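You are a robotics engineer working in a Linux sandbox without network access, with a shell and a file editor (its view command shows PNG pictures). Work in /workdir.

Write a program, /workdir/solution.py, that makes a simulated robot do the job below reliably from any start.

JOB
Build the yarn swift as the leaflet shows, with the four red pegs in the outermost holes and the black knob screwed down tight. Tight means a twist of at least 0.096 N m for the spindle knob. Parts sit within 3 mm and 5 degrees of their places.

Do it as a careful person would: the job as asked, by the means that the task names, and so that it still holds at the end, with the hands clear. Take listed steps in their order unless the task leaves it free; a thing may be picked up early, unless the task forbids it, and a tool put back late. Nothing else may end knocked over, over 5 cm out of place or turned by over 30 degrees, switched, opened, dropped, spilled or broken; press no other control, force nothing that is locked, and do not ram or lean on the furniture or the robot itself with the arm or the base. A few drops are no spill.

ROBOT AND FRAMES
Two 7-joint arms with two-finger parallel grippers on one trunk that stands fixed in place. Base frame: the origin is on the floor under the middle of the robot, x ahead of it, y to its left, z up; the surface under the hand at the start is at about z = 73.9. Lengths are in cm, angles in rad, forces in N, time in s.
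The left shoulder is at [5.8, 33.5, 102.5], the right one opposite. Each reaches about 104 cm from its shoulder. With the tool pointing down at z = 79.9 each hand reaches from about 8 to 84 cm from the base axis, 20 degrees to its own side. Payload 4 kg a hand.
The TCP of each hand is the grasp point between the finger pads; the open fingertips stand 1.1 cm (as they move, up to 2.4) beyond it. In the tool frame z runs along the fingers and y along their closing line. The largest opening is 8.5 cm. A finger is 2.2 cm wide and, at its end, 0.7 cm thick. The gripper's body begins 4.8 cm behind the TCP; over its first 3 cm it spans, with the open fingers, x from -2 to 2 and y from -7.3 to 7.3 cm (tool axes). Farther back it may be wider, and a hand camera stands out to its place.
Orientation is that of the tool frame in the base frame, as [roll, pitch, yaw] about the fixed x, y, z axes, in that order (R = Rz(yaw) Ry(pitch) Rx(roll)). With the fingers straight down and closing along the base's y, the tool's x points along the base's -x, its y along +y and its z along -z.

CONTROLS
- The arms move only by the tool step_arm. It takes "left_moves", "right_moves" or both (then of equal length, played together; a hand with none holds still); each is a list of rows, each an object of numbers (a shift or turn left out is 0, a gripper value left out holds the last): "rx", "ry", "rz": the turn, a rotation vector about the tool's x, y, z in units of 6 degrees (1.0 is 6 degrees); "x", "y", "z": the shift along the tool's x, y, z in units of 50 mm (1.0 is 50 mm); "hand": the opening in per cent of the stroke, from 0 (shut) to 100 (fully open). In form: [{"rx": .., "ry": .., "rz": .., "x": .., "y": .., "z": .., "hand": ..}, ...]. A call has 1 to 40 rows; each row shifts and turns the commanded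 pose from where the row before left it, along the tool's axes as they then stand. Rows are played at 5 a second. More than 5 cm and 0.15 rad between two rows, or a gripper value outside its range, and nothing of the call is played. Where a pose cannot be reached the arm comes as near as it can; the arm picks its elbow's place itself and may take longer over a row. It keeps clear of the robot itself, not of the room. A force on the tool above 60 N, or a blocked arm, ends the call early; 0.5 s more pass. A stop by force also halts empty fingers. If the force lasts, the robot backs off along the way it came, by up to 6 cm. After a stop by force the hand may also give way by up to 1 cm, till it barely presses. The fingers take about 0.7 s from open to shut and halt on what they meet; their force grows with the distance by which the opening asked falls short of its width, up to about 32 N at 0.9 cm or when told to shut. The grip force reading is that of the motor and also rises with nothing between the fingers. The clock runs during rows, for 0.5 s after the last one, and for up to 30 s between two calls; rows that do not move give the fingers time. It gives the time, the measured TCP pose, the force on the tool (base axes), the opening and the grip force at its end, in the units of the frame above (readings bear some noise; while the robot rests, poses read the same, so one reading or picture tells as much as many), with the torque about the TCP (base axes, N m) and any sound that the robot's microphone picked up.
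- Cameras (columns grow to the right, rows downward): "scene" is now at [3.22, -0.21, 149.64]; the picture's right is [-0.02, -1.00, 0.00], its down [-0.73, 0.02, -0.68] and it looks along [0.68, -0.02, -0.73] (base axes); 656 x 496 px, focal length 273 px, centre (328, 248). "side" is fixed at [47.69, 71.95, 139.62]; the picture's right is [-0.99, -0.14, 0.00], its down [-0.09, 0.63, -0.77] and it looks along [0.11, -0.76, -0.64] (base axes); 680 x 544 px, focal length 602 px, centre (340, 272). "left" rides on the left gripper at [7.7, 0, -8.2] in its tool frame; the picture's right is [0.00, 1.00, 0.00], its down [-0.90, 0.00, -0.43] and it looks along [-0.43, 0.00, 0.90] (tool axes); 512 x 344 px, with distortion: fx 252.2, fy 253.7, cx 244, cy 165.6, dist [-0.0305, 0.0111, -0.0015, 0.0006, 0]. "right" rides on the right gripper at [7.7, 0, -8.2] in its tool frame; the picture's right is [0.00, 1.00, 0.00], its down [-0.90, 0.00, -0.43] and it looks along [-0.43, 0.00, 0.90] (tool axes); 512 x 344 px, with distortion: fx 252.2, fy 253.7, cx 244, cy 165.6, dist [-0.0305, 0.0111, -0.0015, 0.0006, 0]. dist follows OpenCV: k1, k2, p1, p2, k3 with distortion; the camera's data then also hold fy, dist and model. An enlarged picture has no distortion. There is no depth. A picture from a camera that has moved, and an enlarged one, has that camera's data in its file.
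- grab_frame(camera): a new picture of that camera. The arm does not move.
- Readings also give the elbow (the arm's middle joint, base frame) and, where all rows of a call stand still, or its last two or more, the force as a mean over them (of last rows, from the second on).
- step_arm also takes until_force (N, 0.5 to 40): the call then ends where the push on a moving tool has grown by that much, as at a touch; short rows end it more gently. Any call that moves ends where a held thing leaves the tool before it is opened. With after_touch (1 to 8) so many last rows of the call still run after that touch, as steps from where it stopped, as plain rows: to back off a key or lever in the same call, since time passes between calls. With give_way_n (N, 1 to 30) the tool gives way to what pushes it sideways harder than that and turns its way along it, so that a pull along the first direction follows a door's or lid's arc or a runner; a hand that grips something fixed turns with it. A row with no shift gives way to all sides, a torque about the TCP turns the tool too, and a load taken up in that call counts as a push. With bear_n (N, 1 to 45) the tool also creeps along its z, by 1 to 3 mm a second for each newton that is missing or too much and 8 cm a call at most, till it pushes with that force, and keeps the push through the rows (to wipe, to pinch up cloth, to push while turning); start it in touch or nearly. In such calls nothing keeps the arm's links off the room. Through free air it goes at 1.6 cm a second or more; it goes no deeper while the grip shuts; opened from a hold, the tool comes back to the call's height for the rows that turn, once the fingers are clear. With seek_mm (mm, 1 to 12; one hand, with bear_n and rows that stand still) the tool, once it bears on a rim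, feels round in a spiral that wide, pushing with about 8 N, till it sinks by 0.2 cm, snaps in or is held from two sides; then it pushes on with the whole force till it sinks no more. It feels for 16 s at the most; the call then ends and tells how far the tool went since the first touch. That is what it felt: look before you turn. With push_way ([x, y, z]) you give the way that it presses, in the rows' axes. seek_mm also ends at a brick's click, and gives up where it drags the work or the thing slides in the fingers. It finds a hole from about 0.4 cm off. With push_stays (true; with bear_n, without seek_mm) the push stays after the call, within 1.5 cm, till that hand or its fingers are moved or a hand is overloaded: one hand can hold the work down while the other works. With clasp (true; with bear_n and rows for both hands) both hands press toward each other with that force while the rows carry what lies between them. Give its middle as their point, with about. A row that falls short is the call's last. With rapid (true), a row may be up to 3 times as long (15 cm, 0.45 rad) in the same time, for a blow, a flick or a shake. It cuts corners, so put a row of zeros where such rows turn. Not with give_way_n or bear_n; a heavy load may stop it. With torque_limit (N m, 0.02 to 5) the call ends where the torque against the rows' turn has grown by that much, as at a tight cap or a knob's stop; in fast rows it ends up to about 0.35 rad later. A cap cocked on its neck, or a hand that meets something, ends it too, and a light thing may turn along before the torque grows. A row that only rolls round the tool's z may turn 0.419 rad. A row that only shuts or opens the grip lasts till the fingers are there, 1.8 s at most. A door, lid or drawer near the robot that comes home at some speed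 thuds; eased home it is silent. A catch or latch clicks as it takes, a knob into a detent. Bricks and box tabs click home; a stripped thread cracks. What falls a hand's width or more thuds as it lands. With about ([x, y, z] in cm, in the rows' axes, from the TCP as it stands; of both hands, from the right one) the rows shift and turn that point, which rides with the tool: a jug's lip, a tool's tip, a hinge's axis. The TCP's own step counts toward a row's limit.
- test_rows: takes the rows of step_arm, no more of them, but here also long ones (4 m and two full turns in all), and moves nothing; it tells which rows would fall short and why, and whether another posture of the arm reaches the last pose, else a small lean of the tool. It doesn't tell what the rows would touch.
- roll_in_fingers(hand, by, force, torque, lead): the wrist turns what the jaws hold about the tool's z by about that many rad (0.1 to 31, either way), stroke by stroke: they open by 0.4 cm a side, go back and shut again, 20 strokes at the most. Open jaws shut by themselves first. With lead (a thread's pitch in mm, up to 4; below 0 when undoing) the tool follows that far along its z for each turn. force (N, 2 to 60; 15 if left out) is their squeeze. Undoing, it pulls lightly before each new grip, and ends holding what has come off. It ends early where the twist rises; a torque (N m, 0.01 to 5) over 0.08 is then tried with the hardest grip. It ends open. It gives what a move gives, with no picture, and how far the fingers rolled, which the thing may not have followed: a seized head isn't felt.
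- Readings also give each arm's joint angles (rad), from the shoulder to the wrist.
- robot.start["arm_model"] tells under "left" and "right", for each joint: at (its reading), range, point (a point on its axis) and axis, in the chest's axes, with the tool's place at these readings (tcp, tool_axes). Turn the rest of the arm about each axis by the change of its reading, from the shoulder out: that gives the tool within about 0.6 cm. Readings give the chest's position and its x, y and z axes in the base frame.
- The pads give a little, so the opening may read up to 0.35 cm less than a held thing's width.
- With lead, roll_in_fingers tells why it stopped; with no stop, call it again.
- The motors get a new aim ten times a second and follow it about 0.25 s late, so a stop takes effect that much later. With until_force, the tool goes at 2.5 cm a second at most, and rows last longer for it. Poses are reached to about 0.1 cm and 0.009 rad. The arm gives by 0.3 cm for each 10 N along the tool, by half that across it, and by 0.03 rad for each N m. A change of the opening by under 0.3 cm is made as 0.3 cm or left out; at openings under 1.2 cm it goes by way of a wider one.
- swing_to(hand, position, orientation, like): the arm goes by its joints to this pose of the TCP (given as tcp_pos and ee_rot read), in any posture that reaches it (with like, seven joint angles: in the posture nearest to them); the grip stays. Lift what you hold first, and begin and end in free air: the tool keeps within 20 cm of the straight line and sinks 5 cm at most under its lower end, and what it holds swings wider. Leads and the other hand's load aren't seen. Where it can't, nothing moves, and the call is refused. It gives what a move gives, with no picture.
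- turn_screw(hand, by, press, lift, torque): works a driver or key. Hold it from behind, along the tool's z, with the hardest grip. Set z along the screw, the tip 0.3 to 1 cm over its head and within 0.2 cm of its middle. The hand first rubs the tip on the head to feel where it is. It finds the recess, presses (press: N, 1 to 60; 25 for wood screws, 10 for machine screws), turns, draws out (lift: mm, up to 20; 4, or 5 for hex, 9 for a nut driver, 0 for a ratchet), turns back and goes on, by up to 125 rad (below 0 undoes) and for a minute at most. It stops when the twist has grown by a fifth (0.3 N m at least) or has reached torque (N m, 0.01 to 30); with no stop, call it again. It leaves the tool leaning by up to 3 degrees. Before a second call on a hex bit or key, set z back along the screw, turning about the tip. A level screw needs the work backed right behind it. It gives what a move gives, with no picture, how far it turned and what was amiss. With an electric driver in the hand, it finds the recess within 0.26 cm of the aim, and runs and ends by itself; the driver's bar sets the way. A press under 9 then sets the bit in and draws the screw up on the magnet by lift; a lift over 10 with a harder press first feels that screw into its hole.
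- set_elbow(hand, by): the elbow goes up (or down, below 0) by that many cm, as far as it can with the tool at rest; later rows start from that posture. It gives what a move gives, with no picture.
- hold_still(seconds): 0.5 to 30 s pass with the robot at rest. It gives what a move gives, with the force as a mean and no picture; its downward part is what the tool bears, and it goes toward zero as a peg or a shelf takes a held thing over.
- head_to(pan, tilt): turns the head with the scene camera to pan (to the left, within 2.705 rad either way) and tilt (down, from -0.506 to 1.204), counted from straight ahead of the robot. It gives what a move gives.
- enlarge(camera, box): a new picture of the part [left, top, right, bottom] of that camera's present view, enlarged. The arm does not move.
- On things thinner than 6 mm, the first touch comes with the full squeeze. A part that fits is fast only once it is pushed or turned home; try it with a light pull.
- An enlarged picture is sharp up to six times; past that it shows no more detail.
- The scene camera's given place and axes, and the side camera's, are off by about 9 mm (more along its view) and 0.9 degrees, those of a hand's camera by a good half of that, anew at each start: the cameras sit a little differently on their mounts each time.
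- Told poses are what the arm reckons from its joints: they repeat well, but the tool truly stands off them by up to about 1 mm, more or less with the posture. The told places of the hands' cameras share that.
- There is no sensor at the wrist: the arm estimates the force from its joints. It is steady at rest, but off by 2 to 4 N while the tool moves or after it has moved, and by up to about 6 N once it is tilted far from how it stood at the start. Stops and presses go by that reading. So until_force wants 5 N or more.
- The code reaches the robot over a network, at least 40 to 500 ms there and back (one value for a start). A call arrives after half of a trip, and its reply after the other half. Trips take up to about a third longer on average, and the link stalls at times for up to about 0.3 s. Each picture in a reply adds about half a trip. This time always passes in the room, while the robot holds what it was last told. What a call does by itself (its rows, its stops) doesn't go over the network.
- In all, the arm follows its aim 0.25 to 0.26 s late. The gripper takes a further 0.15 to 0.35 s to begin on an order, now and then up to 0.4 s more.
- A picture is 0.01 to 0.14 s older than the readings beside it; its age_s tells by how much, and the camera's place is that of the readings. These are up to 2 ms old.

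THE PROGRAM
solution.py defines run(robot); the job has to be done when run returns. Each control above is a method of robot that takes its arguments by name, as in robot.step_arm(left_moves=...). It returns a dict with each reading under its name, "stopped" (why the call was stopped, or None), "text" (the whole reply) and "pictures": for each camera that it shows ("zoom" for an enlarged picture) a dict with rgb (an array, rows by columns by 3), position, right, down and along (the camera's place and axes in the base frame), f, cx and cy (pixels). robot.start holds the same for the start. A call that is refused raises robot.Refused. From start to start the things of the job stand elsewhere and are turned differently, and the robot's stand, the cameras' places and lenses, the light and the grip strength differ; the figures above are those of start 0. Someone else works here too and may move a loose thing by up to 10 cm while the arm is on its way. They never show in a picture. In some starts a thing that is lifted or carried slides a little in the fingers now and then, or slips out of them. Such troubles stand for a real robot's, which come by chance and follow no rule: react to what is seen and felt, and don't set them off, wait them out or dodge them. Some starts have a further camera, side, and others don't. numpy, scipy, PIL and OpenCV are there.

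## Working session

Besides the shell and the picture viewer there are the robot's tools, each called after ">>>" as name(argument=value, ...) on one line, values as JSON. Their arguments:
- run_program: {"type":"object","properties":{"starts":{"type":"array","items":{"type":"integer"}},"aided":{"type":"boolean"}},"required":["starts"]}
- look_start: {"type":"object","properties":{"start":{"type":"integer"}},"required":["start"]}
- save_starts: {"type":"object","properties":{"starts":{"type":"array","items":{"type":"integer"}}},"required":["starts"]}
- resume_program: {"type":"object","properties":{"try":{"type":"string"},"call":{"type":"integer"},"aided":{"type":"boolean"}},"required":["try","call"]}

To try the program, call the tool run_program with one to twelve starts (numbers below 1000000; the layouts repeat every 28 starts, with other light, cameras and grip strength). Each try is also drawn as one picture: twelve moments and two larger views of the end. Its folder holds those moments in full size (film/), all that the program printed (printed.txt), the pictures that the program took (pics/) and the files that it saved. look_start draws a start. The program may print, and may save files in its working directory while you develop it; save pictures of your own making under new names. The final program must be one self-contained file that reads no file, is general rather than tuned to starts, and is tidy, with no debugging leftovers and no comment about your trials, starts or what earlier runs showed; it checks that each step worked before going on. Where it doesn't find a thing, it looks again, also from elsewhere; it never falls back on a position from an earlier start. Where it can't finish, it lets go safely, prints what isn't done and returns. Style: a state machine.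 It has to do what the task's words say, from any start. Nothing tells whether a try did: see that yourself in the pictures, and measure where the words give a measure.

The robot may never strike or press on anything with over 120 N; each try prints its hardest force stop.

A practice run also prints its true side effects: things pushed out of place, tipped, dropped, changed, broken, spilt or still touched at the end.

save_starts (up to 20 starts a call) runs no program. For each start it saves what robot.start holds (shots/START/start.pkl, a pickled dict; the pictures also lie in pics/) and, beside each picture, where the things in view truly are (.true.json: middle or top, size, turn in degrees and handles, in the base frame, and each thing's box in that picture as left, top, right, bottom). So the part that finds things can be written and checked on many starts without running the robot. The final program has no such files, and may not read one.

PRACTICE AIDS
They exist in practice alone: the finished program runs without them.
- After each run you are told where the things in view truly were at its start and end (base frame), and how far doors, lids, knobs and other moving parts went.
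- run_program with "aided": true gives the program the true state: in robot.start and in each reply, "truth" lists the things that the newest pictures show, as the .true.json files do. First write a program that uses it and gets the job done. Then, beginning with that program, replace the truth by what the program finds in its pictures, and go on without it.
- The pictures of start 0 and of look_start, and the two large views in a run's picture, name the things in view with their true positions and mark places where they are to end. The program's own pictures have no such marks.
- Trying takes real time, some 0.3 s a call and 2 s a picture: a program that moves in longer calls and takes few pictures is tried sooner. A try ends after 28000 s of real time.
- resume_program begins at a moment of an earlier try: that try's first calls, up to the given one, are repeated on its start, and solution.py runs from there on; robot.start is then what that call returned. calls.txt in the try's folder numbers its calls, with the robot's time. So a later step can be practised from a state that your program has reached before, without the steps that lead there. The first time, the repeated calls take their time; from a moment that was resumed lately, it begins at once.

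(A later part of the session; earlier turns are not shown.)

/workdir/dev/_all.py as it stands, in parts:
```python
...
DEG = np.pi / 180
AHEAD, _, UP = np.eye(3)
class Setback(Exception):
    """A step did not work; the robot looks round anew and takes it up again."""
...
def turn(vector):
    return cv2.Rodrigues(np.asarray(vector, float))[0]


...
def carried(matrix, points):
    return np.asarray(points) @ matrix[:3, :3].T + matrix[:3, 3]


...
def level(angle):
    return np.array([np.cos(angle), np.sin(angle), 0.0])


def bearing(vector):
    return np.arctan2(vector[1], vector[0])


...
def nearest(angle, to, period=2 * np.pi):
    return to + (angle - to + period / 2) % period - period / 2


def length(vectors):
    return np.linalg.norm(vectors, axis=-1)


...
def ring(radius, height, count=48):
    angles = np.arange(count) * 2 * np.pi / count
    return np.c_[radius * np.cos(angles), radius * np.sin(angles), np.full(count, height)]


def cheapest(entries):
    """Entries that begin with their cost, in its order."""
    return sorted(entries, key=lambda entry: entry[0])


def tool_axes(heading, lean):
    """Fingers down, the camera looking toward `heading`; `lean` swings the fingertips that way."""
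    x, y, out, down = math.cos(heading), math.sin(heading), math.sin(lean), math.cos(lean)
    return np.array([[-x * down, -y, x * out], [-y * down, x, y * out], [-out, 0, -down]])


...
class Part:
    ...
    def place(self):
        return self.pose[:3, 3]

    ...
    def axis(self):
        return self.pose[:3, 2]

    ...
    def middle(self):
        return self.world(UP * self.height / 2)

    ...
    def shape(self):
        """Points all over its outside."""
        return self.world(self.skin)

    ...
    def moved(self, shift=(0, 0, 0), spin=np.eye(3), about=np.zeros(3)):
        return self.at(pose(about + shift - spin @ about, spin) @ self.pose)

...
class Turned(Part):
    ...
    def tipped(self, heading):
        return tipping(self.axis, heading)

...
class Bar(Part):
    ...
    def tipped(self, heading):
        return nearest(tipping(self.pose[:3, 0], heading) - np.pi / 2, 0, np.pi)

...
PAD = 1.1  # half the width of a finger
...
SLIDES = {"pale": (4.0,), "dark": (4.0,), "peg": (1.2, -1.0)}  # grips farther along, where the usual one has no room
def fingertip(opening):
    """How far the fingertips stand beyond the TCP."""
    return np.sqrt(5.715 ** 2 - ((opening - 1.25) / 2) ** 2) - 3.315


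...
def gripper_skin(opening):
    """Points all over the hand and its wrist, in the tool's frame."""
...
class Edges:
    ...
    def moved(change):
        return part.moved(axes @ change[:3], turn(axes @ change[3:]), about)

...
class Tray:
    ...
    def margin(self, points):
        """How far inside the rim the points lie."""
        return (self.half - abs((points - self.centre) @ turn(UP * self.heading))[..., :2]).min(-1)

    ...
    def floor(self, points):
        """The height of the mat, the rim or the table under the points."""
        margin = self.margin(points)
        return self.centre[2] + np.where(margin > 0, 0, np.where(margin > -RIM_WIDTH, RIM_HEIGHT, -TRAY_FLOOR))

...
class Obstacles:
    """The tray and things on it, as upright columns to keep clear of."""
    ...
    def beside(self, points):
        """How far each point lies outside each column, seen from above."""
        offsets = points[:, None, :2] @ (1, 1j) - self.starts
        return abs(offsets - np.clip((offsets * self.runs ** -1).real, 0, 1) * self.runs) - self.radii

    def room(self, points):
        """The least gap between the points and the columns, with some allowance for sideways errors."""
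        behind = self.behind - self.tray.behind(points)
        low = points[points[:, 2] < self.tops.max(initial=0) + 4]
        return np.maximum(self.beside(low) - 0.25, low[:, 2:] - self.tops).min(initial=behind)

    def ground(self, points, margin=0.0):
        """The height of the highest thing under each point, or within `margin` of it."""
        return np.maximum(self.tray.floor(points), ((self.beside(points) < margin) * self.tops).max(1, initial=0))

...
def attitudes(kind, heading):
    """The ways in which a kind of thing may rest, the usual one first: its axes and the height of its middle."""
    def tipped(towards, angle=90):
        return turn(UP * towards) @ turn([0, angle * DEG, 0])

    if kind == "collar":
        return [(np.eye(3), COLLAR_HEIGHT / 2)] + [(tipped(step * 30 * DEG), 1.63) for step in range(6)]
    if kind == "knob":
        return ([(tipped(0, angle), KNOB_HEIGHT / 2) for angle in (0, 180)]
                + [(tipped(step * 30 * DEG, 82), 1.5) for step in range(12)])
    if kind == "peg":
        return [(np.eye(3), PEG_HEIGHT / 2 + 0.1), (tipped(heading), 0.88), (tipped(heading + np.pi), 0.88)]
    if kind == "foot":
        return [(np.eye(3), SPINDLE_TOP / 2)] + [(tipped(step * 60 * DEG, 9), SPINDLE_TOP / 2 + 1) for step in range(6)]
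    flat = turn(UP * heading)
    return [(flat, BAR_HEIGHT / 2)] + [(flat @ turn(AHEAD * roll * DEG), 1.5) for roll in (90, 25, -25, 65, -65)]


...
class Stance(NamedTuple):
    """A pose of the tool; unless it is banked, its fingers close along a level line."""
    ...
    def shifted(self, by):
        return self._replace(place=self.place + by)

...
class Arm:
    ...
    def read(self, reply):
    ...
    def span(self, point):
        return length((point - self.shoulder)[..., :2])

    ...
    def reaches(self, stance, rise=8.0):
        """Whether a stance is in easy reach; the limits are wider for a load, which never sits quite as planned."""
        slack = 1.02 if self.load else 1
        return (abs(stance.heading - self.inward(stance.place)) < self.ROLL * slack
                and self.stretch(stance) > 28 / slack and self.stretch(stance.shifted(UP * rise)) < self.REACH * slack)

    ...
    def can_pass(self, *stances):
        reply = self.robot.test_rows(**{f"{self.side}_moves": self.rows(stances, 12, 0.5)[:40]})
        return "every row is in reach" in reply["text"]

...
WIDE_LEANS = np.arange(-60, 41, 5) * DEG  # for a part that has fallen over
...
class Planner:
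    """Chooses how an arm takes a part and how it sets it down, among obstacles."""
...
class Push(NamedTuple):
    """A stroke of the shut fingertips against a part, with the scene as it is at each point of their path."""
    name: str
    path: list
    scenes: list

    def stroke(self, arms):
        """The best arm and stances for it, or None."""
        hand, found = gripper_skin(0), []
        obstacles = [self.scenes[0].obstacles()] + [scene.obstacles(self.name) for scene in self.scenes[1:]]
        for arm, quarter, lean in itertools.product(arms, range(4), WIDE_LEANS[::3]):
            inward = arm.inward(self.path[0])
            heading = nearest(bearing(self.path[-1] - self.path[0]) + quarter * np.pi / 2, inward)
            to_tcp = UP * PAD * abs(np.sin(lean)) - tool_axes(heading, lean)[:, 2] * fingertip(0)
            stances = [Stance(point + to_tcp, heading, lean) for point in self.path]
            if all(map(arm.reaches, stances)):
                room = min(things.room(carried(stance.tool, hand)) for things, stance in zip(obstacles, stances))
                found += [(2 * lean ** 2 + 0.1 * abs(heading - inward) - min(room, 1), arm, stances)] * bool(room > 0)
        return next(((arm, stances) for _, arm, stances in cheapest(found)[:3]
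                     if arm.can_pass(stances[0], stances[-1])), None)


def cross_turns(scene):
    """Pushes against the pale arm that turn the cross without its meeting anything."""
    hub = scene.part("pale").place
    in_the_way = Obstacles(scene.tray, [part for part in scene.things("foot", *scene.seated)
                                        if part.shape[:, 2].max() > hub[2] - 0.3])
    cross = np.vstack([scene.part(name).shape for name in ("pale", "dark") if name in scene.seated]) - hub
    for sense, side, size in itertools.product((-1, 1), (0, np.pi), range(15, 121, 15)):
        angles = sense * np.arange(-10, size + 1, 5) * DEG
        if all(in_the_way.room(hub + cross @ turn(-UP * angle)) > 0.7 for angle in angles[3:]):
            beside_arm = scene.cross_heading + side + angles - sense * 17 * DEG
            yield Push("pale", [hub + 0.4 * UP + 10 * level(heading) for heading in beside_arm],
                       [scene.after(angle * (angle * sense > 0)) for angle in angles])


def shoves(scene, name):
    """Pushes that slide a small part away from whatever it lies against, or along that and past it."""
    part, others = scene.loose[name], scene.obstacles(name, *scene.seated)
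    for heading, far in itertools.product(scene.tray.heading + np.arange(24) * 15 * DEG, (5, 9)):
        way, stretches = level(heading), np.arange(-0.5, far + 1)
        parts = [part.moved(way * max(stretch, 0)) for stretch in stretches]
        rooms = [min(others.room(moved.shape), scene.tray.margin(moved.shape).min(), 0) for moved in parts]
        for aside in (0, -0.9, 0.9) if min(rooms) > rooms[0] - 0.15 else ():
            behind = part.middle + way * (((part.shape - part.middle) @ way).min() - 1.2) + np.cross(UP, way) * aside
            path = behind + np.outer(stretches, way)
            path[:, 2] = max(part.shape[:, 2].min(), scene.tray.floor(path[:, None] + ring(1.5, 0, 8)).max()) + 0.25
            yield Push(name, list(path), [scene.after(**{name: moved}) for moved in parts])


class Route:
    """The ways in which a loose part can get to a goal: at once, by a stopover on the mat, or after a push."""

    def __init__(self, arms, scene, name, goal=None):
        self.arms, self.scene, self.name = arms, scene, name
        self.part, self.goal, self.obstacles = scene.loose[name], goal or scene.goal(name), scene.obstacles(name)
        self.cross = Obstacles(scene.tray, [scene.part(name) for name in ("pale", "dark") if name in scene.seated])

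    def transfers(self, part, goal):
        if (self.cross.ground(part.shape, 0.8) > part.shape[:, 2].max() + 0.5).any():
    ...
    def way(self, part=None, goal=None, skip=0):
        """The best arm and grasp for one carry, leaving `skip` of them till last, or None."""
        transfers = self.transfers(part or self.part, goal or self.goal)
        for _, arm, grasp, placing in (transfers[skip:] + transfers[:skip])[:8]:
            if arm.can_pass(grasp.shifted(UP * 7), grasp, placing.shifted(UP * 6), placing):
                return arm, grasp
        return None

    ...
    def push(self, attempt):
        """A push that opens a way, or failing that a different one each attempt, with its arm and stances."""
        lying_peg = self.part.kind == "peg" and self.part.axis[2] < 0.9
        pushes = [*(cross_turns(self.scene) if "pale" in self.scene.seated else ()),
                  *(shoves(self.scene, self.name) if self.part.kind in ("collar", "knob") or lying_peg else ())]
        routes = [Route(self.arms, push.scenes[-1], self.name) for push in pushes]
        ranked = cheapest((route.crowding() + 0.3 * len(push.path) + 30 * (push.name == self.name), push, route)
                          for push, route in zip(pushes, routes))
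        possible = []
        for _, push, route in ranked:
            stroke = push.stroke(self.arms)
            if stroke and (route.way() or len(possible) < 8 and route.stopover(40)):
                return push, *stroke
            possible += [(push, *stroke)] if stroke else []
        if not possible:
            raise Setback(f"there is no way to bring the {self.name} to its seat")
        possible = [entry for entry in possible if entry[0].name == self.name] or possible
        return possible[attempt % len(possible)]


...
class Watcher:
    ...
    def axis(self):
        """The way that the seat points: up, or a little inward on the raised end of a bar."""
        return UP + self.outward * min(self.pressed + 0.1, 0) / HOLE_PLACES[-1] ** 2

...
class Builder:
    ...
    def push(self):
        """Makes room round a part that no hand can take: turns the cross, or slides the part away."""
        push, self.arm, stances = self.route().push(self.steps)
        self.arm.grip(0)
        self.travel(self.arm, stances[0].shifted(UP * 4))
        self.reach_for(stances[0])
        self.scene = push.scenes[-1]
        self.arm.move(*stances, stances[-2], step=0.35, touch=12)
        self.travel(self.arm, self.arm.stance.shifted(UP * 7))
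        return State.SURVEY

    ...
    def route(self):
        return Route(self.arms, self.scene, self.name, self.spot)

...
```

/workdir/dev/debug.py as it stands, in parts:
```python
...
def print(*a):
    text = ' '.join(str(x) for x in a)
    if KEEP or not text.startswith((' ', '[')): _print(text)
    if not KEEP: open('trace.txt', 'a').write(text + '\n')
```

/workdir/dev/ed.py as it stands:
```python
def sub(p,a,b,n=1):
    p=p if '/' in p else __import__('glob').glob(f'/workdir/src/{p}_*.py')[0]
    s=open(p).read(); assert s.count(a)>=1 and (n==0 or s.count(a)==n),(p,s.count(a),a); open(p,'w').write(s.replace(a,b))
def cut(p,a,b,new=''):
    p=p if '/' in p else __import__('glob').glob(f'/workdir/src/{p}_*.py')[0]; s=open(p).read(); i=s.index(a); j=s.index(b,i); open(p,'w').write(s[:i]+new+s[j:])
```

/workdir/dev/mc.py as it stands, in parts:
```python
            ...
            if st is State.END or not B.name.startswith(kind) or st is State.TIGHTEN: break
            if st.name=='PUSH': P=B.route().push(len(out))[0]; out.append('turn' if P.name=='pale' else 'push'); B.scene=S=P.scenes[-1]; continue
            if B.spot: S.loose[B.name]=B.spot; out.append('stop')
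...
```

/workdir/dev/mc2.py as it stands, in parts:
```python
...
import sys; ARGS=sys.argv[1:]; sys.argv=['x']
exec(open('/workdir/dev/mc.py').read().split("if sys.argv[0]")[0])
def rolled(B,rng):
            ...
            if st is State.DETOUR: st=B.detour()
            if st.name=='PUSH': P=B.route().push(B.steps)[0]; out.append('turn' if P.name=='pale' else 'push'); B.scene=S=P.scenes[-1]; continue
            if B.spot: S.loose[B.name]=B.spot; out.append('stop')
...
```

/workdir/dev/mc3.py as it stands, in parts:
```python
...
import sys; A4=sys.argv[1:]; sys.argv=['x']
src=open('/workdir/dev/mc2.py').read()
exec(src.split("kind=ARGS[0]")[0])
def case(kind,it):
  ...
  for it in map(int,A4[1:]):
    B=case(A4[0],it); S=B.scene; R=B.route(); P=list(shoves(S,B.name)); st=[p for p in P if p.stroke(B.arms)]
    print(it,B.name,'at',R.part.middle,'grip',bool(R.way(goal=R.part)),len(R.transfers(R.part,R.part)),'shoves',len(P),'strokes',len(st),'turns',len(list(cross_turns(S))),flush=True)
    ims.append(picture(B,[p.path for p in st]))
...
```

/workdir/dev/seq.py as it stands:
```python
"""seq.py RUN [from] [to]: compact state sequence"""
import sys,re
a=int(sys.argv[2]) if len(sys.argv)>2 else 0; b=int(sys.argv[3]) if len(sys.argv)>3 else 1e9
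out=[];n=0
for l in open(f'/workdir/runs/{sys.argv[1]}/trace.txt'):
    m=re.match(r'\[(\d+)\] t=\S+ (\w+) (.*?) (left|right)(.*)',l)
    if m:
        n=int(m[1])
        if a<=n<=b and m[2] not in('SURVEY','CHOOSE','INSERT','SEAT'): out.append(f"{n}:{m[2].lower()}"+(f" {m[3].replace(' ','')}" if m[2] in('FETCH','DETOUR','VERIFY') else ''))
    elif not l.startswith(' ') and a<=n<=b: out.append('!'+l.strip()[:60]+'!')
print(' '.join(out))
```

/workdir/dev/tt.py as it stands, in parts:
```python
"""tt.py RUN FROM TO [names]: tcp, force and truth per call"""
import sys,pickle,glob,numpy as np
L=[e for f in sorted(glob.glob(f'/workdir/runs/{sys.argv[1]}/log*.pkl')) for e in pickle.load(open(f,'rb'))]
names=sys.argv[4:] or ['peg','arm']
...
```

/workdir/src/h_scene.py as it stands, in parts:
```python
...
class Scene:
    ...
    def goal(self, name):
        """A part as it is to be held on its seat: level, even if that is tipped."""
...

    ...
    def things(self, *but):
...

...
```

View /workdir/dev/m.png

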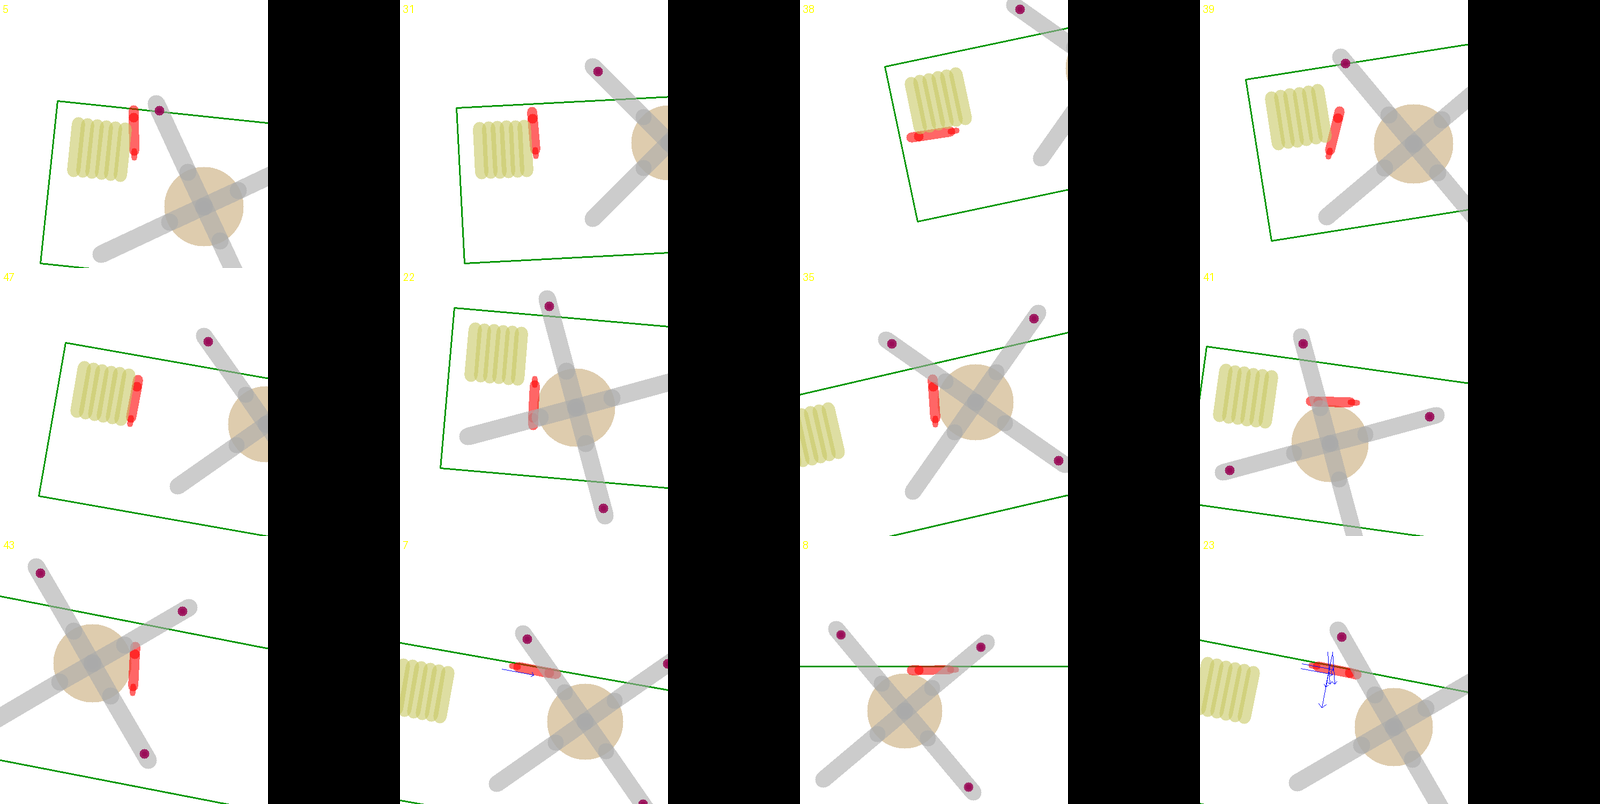

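```bash
cd /workdir && python3 - <<'E'
exec(open('dev/ed.py').read())
sub('i','way, stretches = level(heading), np.arange(-0.5, far + 1)','way, stretches = level(heading), np.arange(-1.2, far + 1)')
E
timeout 550 python3 dev/mc3.py peg 5 31 38 39 47 22 35 41 43 7 8 23
```

```text
5 peg 4 at [72.  20.1 75.6] grip False 0 shoves 27 strokes 0 turns 32
31 peg 4 at [64.9 25.1 74.7] grip False 0 shoves 45 strokes 2 turns 32
38 peg 4 at [58.4 48.6 74.7] grip False 0 shoves 42 strokes 4 turns 32
39 peg 4 at [64.2 36.1 76.3] grip False 0 shoves 57 strokes 2 turns 32
47 peg 4 at [69.  22.5 75.9] grip False 0 shoves 60 strokes 0 turns 32
22 peg 4 at [60.1  9.9 76.2] grip False 0 shoves 33 strokes 1 turns 32
35 peg 4 at [70.6 26.3 75.4] grip False 0 shoves 45 strokes 0 turns 32
41 peg 3 at [71.2  3.3 76.1] grip False 0 shoves 42 strokes 0 turns 32
43 peg 4 at [61.5 -8.9 75.9] grip False 0 shoves 54 strokes 0 turns 32
7 peg 4 at [74.5  7.4 75.9] grip False 0 shoves 39 strokes 0 turns 32
8 peg 4 at [68.7 -8.4 75.9] grip False 0 shoves 12 strokes 0 turns 32
23 peg 4 at [73.3 10.1 75.9] grip False 0 shoves 48 strokes 4 turns 32
```

```bash
cd /workdir && cat > dev/_t.py <<'E'
import sys; sys.argv=['x']; __name__='y'
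exec(open('/workdir/dev/mc3.py').read())
for it in (47,):
    B=case('peg',it); S=B.scene; hand=gripper_skin(0); q=S.loose[B.name]
    print('axis',q.axis, 'tip',fingertip(0))
    for P in shoves(S,B.name):
        if len(P.path)>8: continue
        obstacles = [P.scenes[0].obstacles()] + [scene.obstacles(P.name) for scene in P.scenes[1:]]; best=(-9,)
        for arm, quarter, lean in itertools.product(B.arms, range(4), WIDE_LEANS[::3]):
            inward = arm.inward(P.path[0]); heading = nearest(bearing(P.path[-1] - P.path[0]) + quarter * np.pi / 2, inward)
            to_tcp = UP * PAD * abs(np.sin(lean)) - tool_axes(heading, lean)[:, 2] * fingertip(0)
            stances = [Stance(point + to_tcp, heading, lean) for point in P.path]
            if all(map(arm.reaches, stances)):
                r=np.array([things.room(carried(stance.tool, hand)) for things, stance in zip(obstacles, stances)])
                if r.min()>best[0]: best=(r.min(),arm.side,quarter,round(lean/DEG),r)
        print('%4.0f'%(nearest(bearing(P.path[-1]-P.path[0])-bearing(q.axis),0)/DEG),(P.path[0]-q.middle),best[1:])
E
timeout 550 python3 dev/_t.py
```

```text
axis [ 1.  -0.2  0. ] tip 2.3657217851255488
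-179 [ 6.5 -1.2 -0.6] ('left', 0, -30, array([-0.4, -0.5, -0.5, -0.5, -0.5, -0.5, -0.5, -0.5]))
-179 [ 6.7 -0.3 -0.6] ('right', 1, -60, array([-0.1, -0.2, -0.2, -0.2, -0.2, -0.2, -0.2, -0.2]))
-179 [ 6.4 -2.  -0.6] ('left', 0, -15, array([-0.1, -0.1, -0.1, -0.1, -0.1, -0.1, -0.1, -0.1]))
-164 [ 6.6  0.6 -0.6] ('left', 0, -60, array([-0.6, -1.1, -1.1, -1.1, -0.8, -0.6, -0.6, -0.6]))
-164 [ 6.5  1.5 -0.6] ('left', 0, -60, array([-0.7, -1.1, -1.1, -1.1, -1.1, -1.1, -1.1, -0.9]))
-164 [ 6.6 -0.3 -0.6] ('left', 3, -60, array([-0.6, -0.6, -0.6, -0.6, -0.6, -0.5, -0.5, -0.4]))
-149 [ 5.9  2.1 -0.6] ('left', 0, -60, array([-1.1, -1.1, -1.1, -1.1, -1.1, -0.6, -0.4, -0.2]))
-149 [ 5.6  3.  -0.6] ('left', 0, -60, array([-1.1, -1.1, -1.1, -1.1, -1.1, -1.1, -0.8, -0.6]))
-149 [ 6.2  1.3 -0.6] ('left', 0, -60, array([-0.7, -1.1, -1.1, -0.8, -0.6, -0.2,  0.1, -0.5]))
-134 [ 4.7  3.3 -0.6] ('left', 0, -60, array([-1.1, -1.1, -1.1, -1.1, -0.9, -0.4, -0.2, -1. ]))
-134 [ 4.1  4.  -0.6] ('left', 0, -60, array([-1.1, -1.1, -1.1, -1.1, -1.1, -0.8, -0.3, -1. ]))
-134 [ 5.2  2.5 -0.6] ('left', 0, -60, array([-1.1, -1.1, -1.1, -1. , -0.5, -0.1, -0.2, -1. ]))
-119 [ 3.2  3.8 -0.6] ('left', 0, -45, array([-1.1, -1.1, -1.1, -1. , -0.4,  0. ,  0.4,  1.1]))
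-119 [ 2.5  4.4 -0.6] ('left', 0, -45, array([-1.1, -1.1, -1.1, -1.1, -0.6, -0.4,  0.4,  0.7]))
-119 [ 3.9  3.3 -0.6] ('left', 0, -45, array([-1.1, -1.1, -1.1, -0.6, -0.4,  0.4,  0.7,  1.1]))
-104 [ 1.8  3.8 -0.6] ('left', 0, -60, array([-1.1, -0.9, -1.1, -0.4,  0.1,  0.1, -0.1, -0.8]))
-104 [ 0.9  4.2 -0.6] ('left', 0, -45, array([-1.1, -0.9, -1.1, -0.4, -0.2,  0.4,  1. ,  1.1]))
-104 [ 2.6  3.4 -0.6] ('left', 0, -60, array([-1.1, -1.1, -1.1, -0.2,  0.3,  0.5,  0.1, -0.4]))
 -89 [ 0.6  3.2 -0.6] ('left', 0, -30, array([-0.9, -0.9, -0.6, -0. ,  0.2,  1.2,  2.2,  3.2]))
 -89 [-0.3  3.4 -0.6] ('left', 0, -30, array([-0.9, -0.9, -0.6, -0. ,  0.2,  1.2,  2.2,  3.2]))
 -89 [ 1.5  3.1 -0.6] ('left', 0, -30, array([-0.9, -0.9, -0.6, -0. ,  0.2,  1.2,  2.2,  3.2]))
 -74 [-0.4  4.  -0.6] ('left', 0, -15, array([-0.9, -1.1, -0.8, -0.8, -0.6,  0.2,  1.1,  2.1]))
 -74 [-1.2  3.9 -0.6] ('left', 0, -15, array([-0.8, -1.1, -0.8, -0.6, -0.6,  0.4,  1.4,  2.3]))
 -74 [ 0.5  4.1 -0.6] ('left', 0, -15, array([-1.1, -1.1, -0.9, -0.8, -0.6, -0.1,  0.9,  1.9]))
 -59 [-1.7  4.6 -0.6] ('left', 0, 0, array([-1.1, -1.1, -1.1, -1.1, -1.1, -0.8,  0. ,  0.8]))
 -59 [-2.5  4.3 -0.6] ('left', 0, -15, array([-1.1, -1.1, -1. , -0.8, -0.6, -0.3,  0.6,  1.4]))
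 -59 [-0.8  4.9 -0.6] ('left', 0, 0, array([-1.1, -1.1, -1.1, -1.1, -1.1, -1.1, -0.4,  0.4]))
 -44 [-3.2  4.6 -0.6] ('left', 2, -60, array([-1. , -1.1, -1.1, -1.1, -1.1, -0.9, -0.6, -0.3]))
 -44 [-4.   4.1 -0.6] ('left', 3, -30, array([-0.6, -0.8, -0.8, -0.7, -0.6, -0.1,  0.1,  0.8]))
 -44 [-2.5  5.1 -0.6] ('left', 2, -60, array([-1.1, -1.1, -1.1, -1.1, -1.1, -1.1, -0.9, -0.6]))
 -29 [-4.8  4.  -0.6] ('left', 1, 30, array([-0.3, -0.6, -0.6, -0.7, -0.6, -0.6, -0.1, -0. ]))
 -29 [-5.4  3.3 -0.6] ('left', 3, -45, array([ 0.1, -0.4, -0.4, -0.4, -0.3,  0.2,  0.4,  0.5]))
 -29 [-4.2  4.7 -0.6] ('left', 1, 0, array([-0.7, -1. , -1.1, -1.1, -1.1, -1.1, -1.1, -1.1]))
```

```bash
cd /workdir && cat > src/i_route.py <<'E'


# ---------------------------------------------------------------- getting a part to its seat

class Push(NamedTuple):
    """A stroke of the shut fingertips against a part, with the scene as it is at each point of their path."""
    name: str
    path: list
    scenes: list

    def stroke(self, arms):
        """The best arm and stances for it, or None."""
        hand, found = gripper_skin(0), []
        obstacles = [self.scenes[0].obstacles()] + [scene.obstacles(self.name) for scene in self.scenes[1:]]
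        for arm, quarter, lean in itertools.product(arms, range(4), WIDE_LEANS[::3]):
            inward = arm.inward(self.path[0])
            heading = nearest(bearing(self.path[-1] - self.path[0]) + quarter * np.pi / 2, inward)
            to_tcp = UP * PAD * abs(np.sin(lean)) - tool_axes(heading, lean)[:, 2] * fingertip(0)
            stances, room = [Stance(point + to_tcp, heading, lean) for point in self.path], 1
            for things, stance in zip(obstacles, stances):
                room = min(room, things.room(carried(stance.tool, hand))) if room > 0 and arm.reaches(stance, 4) else 0
            found += [(2 * lean ** 2 + 0.1 * abs(heading - inward) - room, arm, stances)] * bool(room > 0)
        return next(((arm, stances) for _, arm, stances in cheapest(found)[:3]
                     if arm.can_pass(stances[0], stances[-1])), None)


class Route:
    """The ways in which a loose part can get to a goal: at once, by a stopover on the mat, or after a push."""

    def __init__(self, arms, scene, name, goal=None):
        self.arms, self.scene, self.name = arms, scene, name
        self.part, self.goal, self.obstacles = scene.loose[name], goal or scene.goal(name), scene.obstacles(name)
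        self.cross = [scene.part(name) for name in ("pale", "dark") if name in scene.seated]

    def transfers(self, part, goal):
        if (Obstacles(self.scene.tray, self.cross).ground(part.shape, 0.8) > part.shape[:, 2].max() + 0.5).any():
            return []
        found = (Planner(self.obstacles, part, slide).transfers(self.arms, goal)
                 for slide in (0, *SLIDES.get(part.kind, ()) * (part is self.part)))
        return next(filter(None, found), [])

    def cost(self):
        return min((way[0] for way in self.transfers(self.part, self.goal)), default=100 + self.crowding())

    def crowding(self):
        return np.sum(np.maximum(0, 8 - self.obstacles.beside(self.part.middle[None])) ** 2)

    def way(self, part=None, goal=None, skip=0):
        """The best arm and grasp for one carry, leaving `skip` of them till last, or None."""
        transfers = self.transfers(part or self.part, goal or self.goal)
        for _, arm, grasp, placing in (transfers[skip:] + transfers[:skip])[:8]:
            if arm.can_pass(grasp.shifted(UP * 7), grasp, placing.shifted(UP * 6), placing):
                return arm, grasp
        return None

    def stopover(self, tries=400):
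        """Another place on the mat, and an attitude, by way of which two carries do it; or None."""
        spots = (spot for spot in self.scene.spots(self.name, (self.part.place + self.goal.place) / 2)
                 if -0.3 < spot.axis[2] < self.part.axis[2] + 1.3 and length(spot.middle - self.part.middle) > 2)
        return next((spot for spot in itertools.islice(spots, tries if self.way(goal=self.part) else 0)
                     if self.transfers(spot, self.goal) and self.way(goal=spot) and self.way(part=spot)), None)

    def turns(self):
        """Pushes against the pale arm that turn the cross without its meeting anything."""
        if not self.cross:
            return
        scene, hub = self.scene, self.cross[0].place
        in_the_way = Obstacles(scene.tray, [part for part in scene.things("foot", *scene.seated)
                                            if part.shape[:, 2].max() > hub[2] - 0.3])
        cross = np.vstack([bar.shape for bar in self.cross]) - hub
        for sense, side, size in itertools.product((-1, 1), (0, np.pi), range(15, 121, 15)):
            angles = sense * np.arange(-10, size + 1, 5) * DEG
            if all(in_the_way.room(hub + cross @ turn(-UP * angle)) > 0.7 for angle in angles[3:]):
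                beside_arm = scene.cross_heading + side + angles - sense * 17 * DEG
                yield Push("pale", [hub + 0.4 * UP + 10 * level(heading) for heading in beside_arm],
                           [scene.after(angle * (angle * sense > 0)) for angle in angles])

    def shoves(self):
        """Pushes that slide a small part clear of whatever it lies against, or into reach."""
        scene, part, others = self.scene, self.part, self.scene.obstacles(self.name, *self.scene.seated)
        if not (part.kind in ("collar", "knob") or part.kind == "peg" and part.axis[2] < 0.9):
            return

        def freedom(place):
            return min(others.beside(place[None]).min(), max(74 - arm.span(place) for arm in self.arms))

        for heading, far in itertools.product(scene.tray.heading + np.arange(24) * 15 * DEG, (4, 7, 10)):
            way, stretches = level(heading), np.arange(-1.2, far + 1)
            parts = [part.moved(way * max(stretch, 0)) for stretch in stretches]
            rooms = [min(others.room(moved.shape), scene.tray.margin(moved.shape).min(), 0) for moved in parts]
            useful = min(rooms) > rooms[0] - 0.15 and freedom(parts[-1].middle) > min(freedom(part.middle) + 0.7, 4)
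            for aside in (0, -1.3, 1.3) if useful else ():
                behind = part.middle + way * (((part.shape - part.middle) @ way).min() - 1.2)
                path = behind + np.cross(UP, way) * aside + np.outer(stretches, way)
                path[:, 2] = max(part.shape[:, 2].min(), scene.tray.floor(path[:, None] + ring(1.5, 0, 8)).max()) + 0.25
                yield Push(self.name, list(path), [scene.after(**{self.name: moved}) for moved in parts])

    def push(self, attempt):
        """A push that opens a way; else a shove, or a turn that makes room for one, differing with each attempt."""
        ranked = []
        for push in (*self.turns(), *self.shoves()):
            after = Route(self.arms, push.scenes[-1], self.name)
            ranked.append((after.crowding() + 0.3 * len(push.path) + 30 * (push.name == self.name), push, after))
        shoves, turns = [], []
        for _, push, after in cheapest(ranked):
            if push.stroke(self.arms):
                if after.way() or len(shoves + turns) < 12 and after.stopover(40):
                    return push
                (shoves if push.name == self.name else turns).append((push, after))
        helpful = ((push, after) for push, after in turns if any(shove.stroke(self.arms) for shove in after.shoves()))
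        best = shoves[:3] or list(itertools.islice(helpful, 3)) or turns
        if not best:
            raise Setback(f"there is no way to bring the {self.name} to its seat")
        return best[attempt % len(best)][0]
E
python3 - <<'E'
exec(open('/workdir/dev/ed.py').read())
sub('k','''        push, self.arm, stances = self.route().push(self.steps)
''','''        push = self.route().push(self.steps)
        self.arm, stances = push.stroke(self.arms)
''')
sub('e','tipped(step * 30 * DEG, 82), 1.5)','tipped(step * 30 * DEG, 88), 1.55)')
sub('/workdir/dev/mc2.py','.push(B.steps)[0]','.push(B.steps)')
sub('/workdir/dev/mc.py','.push(len(out))[0]','.push(len(out))')
sub('/workdir/dev/mc3.py','list(shoves(S,B.name))','list(R.shoves())')
sub('/workdir/dev/mc3.py','list(cross_turns(S))','list(R.turns())')
E
(timeout 570 python3 dev/mc2.py peg 0:25 > /tmp/a.txt 2>&1 &  sleep 3; timeout 565 python3 dev/mc2.py peg 25:50 > /tmp/b.txt 2>&1; wait); cat /tmp/a.txt /tmp/b.txt
```

```text
4 4 turn push turn stop at [58.3 -9.4] foot 10 block [ -4.8 -29.3] axis [0.4 0.9 0. ] margin 10.1 12s
8 8 turn push turn stop at [68.7 -8.4] foot 9 block [  7.2 -37. ] axis [-0.  1.  0.] margin -0.1 11s
12 12 push push turn stop at [83.7 23.2] foot 16 block [  7.6 -24.8] axis [-0. -1.  0.] margin -0.1 9s
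14 14 turn push turn push turn stop LOOP at [60.  12.7] foot 8 block [ -4.6 -24.9] axis [-0.8 -0.6  0. ] margin 9.3 35s
20 0 turn push turn push turn push turn at [61.9 19.1] foot 8 block [ -8.2 -11.7] axis [ 1. -0.  0.] margin 9.0 36s
22 2 push turn push turn stop at [60.1  9.9] foot 8 block [-8.1 -7.6] axis [-1. -0.  0.] margin 9.6 14s
Counter({'turn stop': 5, 'push stop': 4, 'stop': 3, '': 3, 'push': 2, 'turn push turn stop': 2, 'push turn': 1, 'turn push stop': 1, 'push push turn stop': 1, 'turn push turn push turn stop LOOP': 1, 'turn push turn push turn push turn': 1, 'push turn push turn stop': 1})
35 15 turn turn turn turn turn turn turn LOOP at [70.6 26.3] foot 8 block [  1.  -23.9] axis [ 1.  -0.2  0. ] margin 2.7 307s
41 1 turn turn turn turn turn turn turn turn turn LOOP at [71.2  3.3] foot 8 block [  1.2 -16.3] axis [-0.1  1.   0. ] margin 6.0 96s
43 3 turn push turn push turn push turn stop LOOP at [61.5 -8.9] foot 8 block [ -0.4 -39.2] axis [1.  0.1 0. ] margin 4.4 49s
48 8 push turn push turn stop at [59.7  4.4] foot 8 block [ -2.  -23.8] axis [1.  0.2 0. ] margin 5.6 18s
Counter({'stop': 6, 'push': 4, 'push stop': 3, 'push turn stop': 3, 'turn push stop': 1, 'turn': 1, '': 1, 'turn turn turn turn turn turn turn LOOP': 1, 'turn turn turn turn turn turn turn turn turn LOOP': 1, 'turn push turn push turn push turn stop LOOP': 1, 'turn push': 1, 'turn stop': 1, 'push turn push turn stop': 1})
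```

```bash
cd /workdir; (timeout 570 python3 dev/mc2.py knob 0:30 > /tmp/a.txt 2>&1 &  sleep 3; timeout 565 python3 dev/mc2.py collar 0:30 > /tmp/b.txt 2>&1; wait); cat /tmp/a.txt /tmp/b.txt
```

```text
0 0 turn turn turn turn turn turn turn turn turn turn LOOP at [65.8  4.1] foot 9 block [ -2.8 -26.2] axis [0. 0. 1.] margin 9.5 79s
5 5 turn turn turn turn turn turn turn turn turn turn LOOP at [62.4 -0.9] foot 9 block [ -3.6 -27.1] axis [-0.4  0.9  0. ] margin 10.5 88s
9 9 turn push push turn stop at [82.4  8.8] foot 24 block [  6.4 -37.9] axis [ 0. -0. -1.] margin -0.1 92s
12 12 push turn turn turn turn turn turn turn turn turn LOOP at [68.8 17.9] foot 8 block [ -7.9 -28. ] axis [ 0.9 -0.3  0. ] margin 11.8 31s
16 16 turn turn turn turn turn turn turn turn turn turn LOOP at [71.7 17. ] foot 9 block [  6.7 -35.4] axis [0. 0. 1.] margin -0.1 116s
25 5 turn turn turn turn turn turn turn turn turn turn LOOP at [67.2  5.5] foot 9 block [  0.3 -20.5] axis [0. 0. 1.] margin 6.4 64s
Counter({'': 10, 'turn': 6, 'turn stop': 5, 'turn turn turn turn turn turn turn turn turn turn LOOP': 4, 'turn push stop': 1, 'turn push push turn stop': 1, 'push turn turn turn turn turn turn turn turn turn LOOP': 1, 'stop': 1, 'turn push turn': 1})
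2 2 FAIL at [50.6 -7.4] foot 13 block [-15.9 -25.3] axis [0. 0. 1.] margin 4.4 1s
5 5 FAIL at [55.7 -2.5] foot 10 block [-10.  -29.4] axis [0. 0. 1.] margin 10.4 1s
9 9 FAIL at [67.5 17.6] foot 9 block [ -7.6 -28.2] axis [1.  0.1 0. ] margin 13.4 1s
22 2 FAIL at [ 50.3 -10.3] foot 15 block [-15.9 -28.2] axis [0. 0. 1.] margin 4.4 1s
25 5 FAIL at [55.7 -2.4] foot 10 block [-10.  -29.3] axis [0. 0. 1.] margin 10.4 1s
Counter({'': 15, 'FAIL': 5, 'stop': 5, 'push': 4, 'push stop': 1})
```

```bash
cd /workdir && timeout 250 python3 dev/mc3.py knob 0 5 16 25 && cp dev/m.png dev/m0.png && timeout 250 python3 dev/mc3.py collar 2 5 9 22 && python3 -c "
import cv2,numpy as np
cv2.imwrite('dev/m.png',np.vstack([cv2.imread('dev/m0.png'),cv2.imread('dev/m.png')]))"
```

```text
0 knob at [65.8  4.1 75.9] grip False 0 shoves 93 strokes 0 turns 6
5 knob at [62.4 -0.9 76.3] grip False 0 shoves 102 strokes 0 turns 6
16 knob at [71.7 17.  76.2] grip False 0 shoves 24 strokes 0 turns 32
25 knob at [67.2  5.5 76.2] grip False 0 shoves 75 strokes 0 turns 6
2 collar at [50.6 -7.4 76.1] grip False 0 shoves 15 strokes 0 turns 0
5 collar at [55.7 -2.5 75.5] grip False 0 shoves 60 strokes 0 turns 0
9 collar at [67.5 17.6 75.3] grip False 0 shoves 51 strokes 0 turns 0
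22 collar at [ 50.3 -10.3  76.1] grip False 0 shoves 9 strokes 0 turns 0
```

View /workdir/dev/m.png

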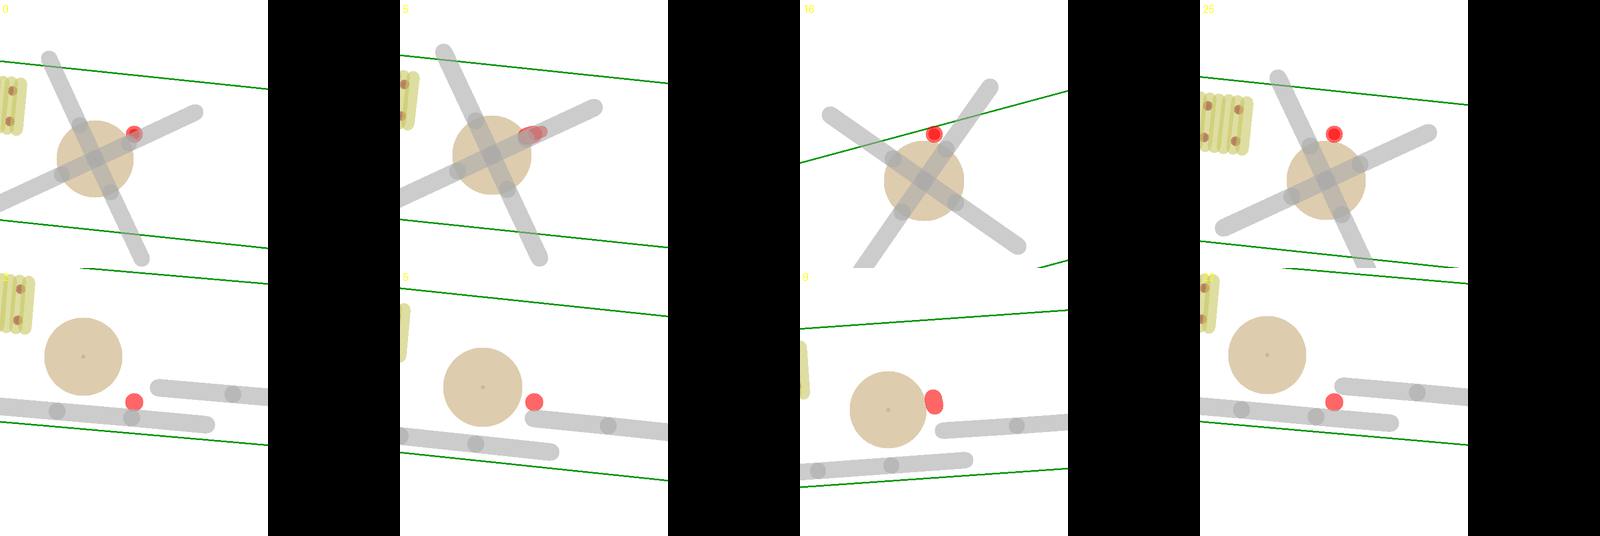

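```bash
cd /workdir; grep -v '^ ' runs/041_start172/printed.txt | cut -c1-200 | head -40; python3 dev/seq.py 041_start172 0 500 | cut -c1-900; grep -n -i "force\|stop" runs/041_start172/calls.txt | head -30 | cut -c1-200
```

```text
seat: the collar sticks on the spindle
INJECTED DROP dark at [ 50.85 -15.45  86.59] call 354
line_up: the dark is not in the hand
fetch: the dark is not where it was
push: there is no way to bring the dark to its seat
INJECTED DROP peg at [46.36  3.59 86.87] call 788
line_up: the peg is not in the hand
The yarn swift is built.
0:calibrate 65:fetch foot 73:set_down 101:fetch collar 109:line_up !seat: the collar sticks on the spindle! 160:recover 164:set_down 193:fetch collar 200:line_up 244:verify collar 264:fetch pale 273:line_up 320:verify pale 340:fetch dark 349:line_up !INJECTED DROP dark at [ 50.85 -15.45  86.59] call 354! !line_up: the dark is not in the hand! 354:recover 378:fetch dark !fetch: the dark is not where it was! 386:recover 424:detour dark 431:push !push: there is no way to bring the dark to its seat! 431:recover 446:detour dark 454:fetch dark 470:line_up
```

```bash
cd /workdir && python3 dev/tt.py 041_start172 120 175 collar foot | cut -c1-230 | head -130
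```

```text
120 enlarge r None None None None  ['zoom'] []
        swift foot [55.6, 0.7, 78.2] -83.0 0
        bearing collar [55.5, 0.8, 83.6] 88.0 0
121 enlarge r None None None None  ['zoom'] []
122 step_arm r 159.9 [55.7, 0.69, 85.41] [0.6, -1.3, -0.6] 3.16  [] []
        swift foot [55.6, 0.7, 78.2] -83.0 0
        bearing collar [55.7, 0.7, 83.5] 89.0 0
123 enlarge r None None None None  ['zoom'] []
124 enlarge l None None None None  ['zoom'] []
125 step_arm r 161.9 [55.62, 0.63, 84.54] [1.1, -2.4, 1.0] 3.16  [] []
        swift foot [55.6, 0.7, 78.2] -83.0 0
        bearing collar [55.6, 0.6, 82.7] 88.0 0
126 enlarge r None None None None  ['zoom'] []
127 enlarge l None None None None  ['zoom'] []
128 step_arm r 163.6 [55.61, 0.63, 84.46] [0.9, -2.1, 1.1] 3.16  [] []
        swift foot [55.6, 0.7, 78.2] -83.0 0
        bearing collar [55.6, 0.6, 82.6] 88.0 0
129 enlarge r None None None None  ['zoom'] []
130 enlarge l None None None None  ['zoom'] []
131 step_arm r 165.2 [55.62, 0.64, 84.33] [0.3, -2.2, 1.2] 3.16  [] []
        swift foot [55.6, 0.7, 78.2] -83.0 0
        bearing collar [55.6, 0.6, 82.5] 88.0 0
132 enlarge r None None None None  ['zoom'] []
133 enlarge l None None None None  ['zoom'] []
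134 step_arm r 166.8 [55.6, 0.62, 84.26] [0.2, -2.2, 1.5] 3.16  [] []
        swift foot [55.6, 0.7, 78.2] -83.0 0
        bearing collar [55.6, 0.6, 82.4] 88.0 0
135 enlarge r None None None None  ['zoom'] []
136 enlarge l None None None None  ['zoom'] []
137 step_arm r 168.5 [55.62, 0.62, 84.16] [0.2, -1.7, 1.2] 3.16  [] []
        swift foot [55.6, 0.7, 78.2] -83.0 0
        bearing collar [55.6, 0.6, 82.3] 88.0 0
138 enlarge r None None None None  ['zoom'] []
139 enlarge l None None None None  ['zoom'] []
140 step_arm r 170.1 [55.62, 0.64, 84.08] [-0.6, -1.3, 1.3] 3.16  [] []
        swift foot [55.6, 0.7, 78.2] -83.0 0
        bearing collar [55.6, 0.6, 82.2] 88.0 0
141 enlarge r None None None None  ['zoom'] []
142 enlarge l None None None None  ['zoom'] []
143 step_arm r 171.8 [55.6, 0.64, 83.97] [-0.6, -2.2, 2.0] 3.16  [] []
        swift foot [55.6, 0.7, 78.2] -83.0 0
        bearing collar [55.6, 0.6, 82.1] 88.0 0
144 enlarge r None None None None  ['zoom'] []
145 enlarge l None None None None  ['zoom'] []
146 step_arm r 173.4 [55.61, 0.63, 83.83] [-0.4, -2.7, 1.5] 3.16  [] []
        swift foot [55.6, 0.7, 78.2] -83.0 0
        bearing collar [55.6, 0.6, 82.0] 88.0 0
147 enlarge r None None None None  ['zoom'] []
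148 enlarge l None None None None  ['zoom'] []
149 step_arm r 175.3 [55.62, 0.63, 82.9] [-0.7, -2.7, 1.8] 3.16 stopped in row 5 (right hand): the force on the tool changed [] []
        swift foot [55.6, 0.7, 78.2] -83.0 0
        bearing collar [55.6, 0.6, 81.1] 88.0 0
150 step_arm r 176.7 [55.62, 0.64, 82.9] [-0.2, -2.6, 1.8] 3.16 stopped in row 4 (right hand): the force on the tool changed [] []
151 step_arm r 178.0 [55.58, 0.63, 82.91] [0.1, -2.0, 1.3] 3.16 stopped in row 4 (right hand): the force on the tool changed [] []
        swift foot [55.6, 0.7, 78.2] -83.0 0
        bearing collar [55.5, 0.6, 81.1] 88.0 0
152 step_arm r 180.7 [55.64, 0.65, 80.14] [-0.8, -1.2, 1.7] 3.04 stopped in row 10 (right hand): the force on the tool change [] []
        swift foot [55.6, 0.7, 78.2] -83.0 0
        bearing collar [55.6, 0.7, 77.7] 102.0 0
153 step_arm r 182.2 [55.63, 0.67, 80.14] [-1.1, -2.7, 10.3] 3.04  [] []
154 step_arm r 183.8 [55.66, 0.7, 80.14] [-4.2, -3.9, 18.7] 3.04  [] []
155 step_arm r 185.4 [55.65, 0.7, 80.13] [-6.9, -5.4, 25.7] 3.04  [] []
156 step_arm r 187.0 [55.61, 0.69, 80.1] [-6.9, -5.3, 36.1] 3.04  [] []
157 step_arm r 188.6 [55.63, 0.7, 80.08] [-8.9, -8.5, 43.4] 3.04  [] []
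158 step_arm r 190.2 [55.63, 0.7, 80.08] [-10.5, -9.4, 49.2] 3.04  [] []
159 step_arm r 191.4 [55.64, 0.66, 80.07] [-1.3, -2.9, 3.6] 3.04 stopped in row 4 (right hand): the force on the tool passed  [] []
160 step_arm r 192.9 [55.64, 0.68, 80.07] [-3.1, -5.2, 10.9] 3.04  [] []
161 hold_still r 195.0 [55.64, 0.7, 80.07] [-3.4, -6.3, 13.2] 3.04  [] []
162 step_arm l 196.6 [46.75, 24.9, 93.74] [-0.2, -1.6, 1.1] 8.52  [] []
164 step_arm l 200.5 [30.03, 55.08, 104.92] [-0.9, -0.5, 1.6] 8.52  [] []
166 step_arm r 204.6 [55.74, 0.77, 81.42] [-0.5, -2.2, -0.6] 3.04  [] []
        swift foot [55.7, 0.8, 78.2] -83.0 0
        bearing collar [55.7, 0.8, 79.1] 102.0 0
167 step_arm r 206.2 [55.77, 0.78, 85.37] [0.4, -2.2, 0.0] 3.04  [] []
        swift foot [55.7, 0.8, 78.2] -83.0 0
        bearing collar [55.8, 0.8, 83.0] 102.0 0
168 step_arm r 208.6 [62.63, -8.7, 85.37] [0.1, -2.1, 0.0] 3.04  [] []
        swift foot [55.7, 0.8, 78.2] -83.0 0
        bearing collar [62.6, -8.7, 83.0] 62.0 0
169 step_arm r 212.5 [62.57, -8.71, 78.39] [0.4, -2.8, 0.8] 3.04  [] []
        swift foot [55.7, 0.8, 78.2] -83.0 0
        bearing collar [62.6, -8.7, 76.0] 62.0 0
170 enlarge r None None None None  ['zoom'] []
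171 enlarge r None None None None  ['zoom'] []
173 step_arm r 214.9 [62.54, -8.75, 78.97] [-1.0, -3.8, -1.8] 3.04  [] []
        swift foot [55.7, 0.8, 78.2] -83.0 0
        bearing collar [62.5, -8.7, 76.6] 62.0 0
174 step_arm r 217.1 [62.64, -8.66, 77.85] [0.0, -2.0, 2.5] 3.04  [] []
        swift foot [55.7, 0.8, 78.2] -83.0 0
        bearing collar [62.6, -8.6, 75.5] 62.0 1
175 step_arm r 219.4 [62.62, -8.61, 77.84] [0.2, -2.2, 0.7] 4.32  [] []
        swift foot [55.7, 0.8, 78.2] -83.0 0
        bearing collar [62.6, -8.6, 75.5] 62.0 0
```

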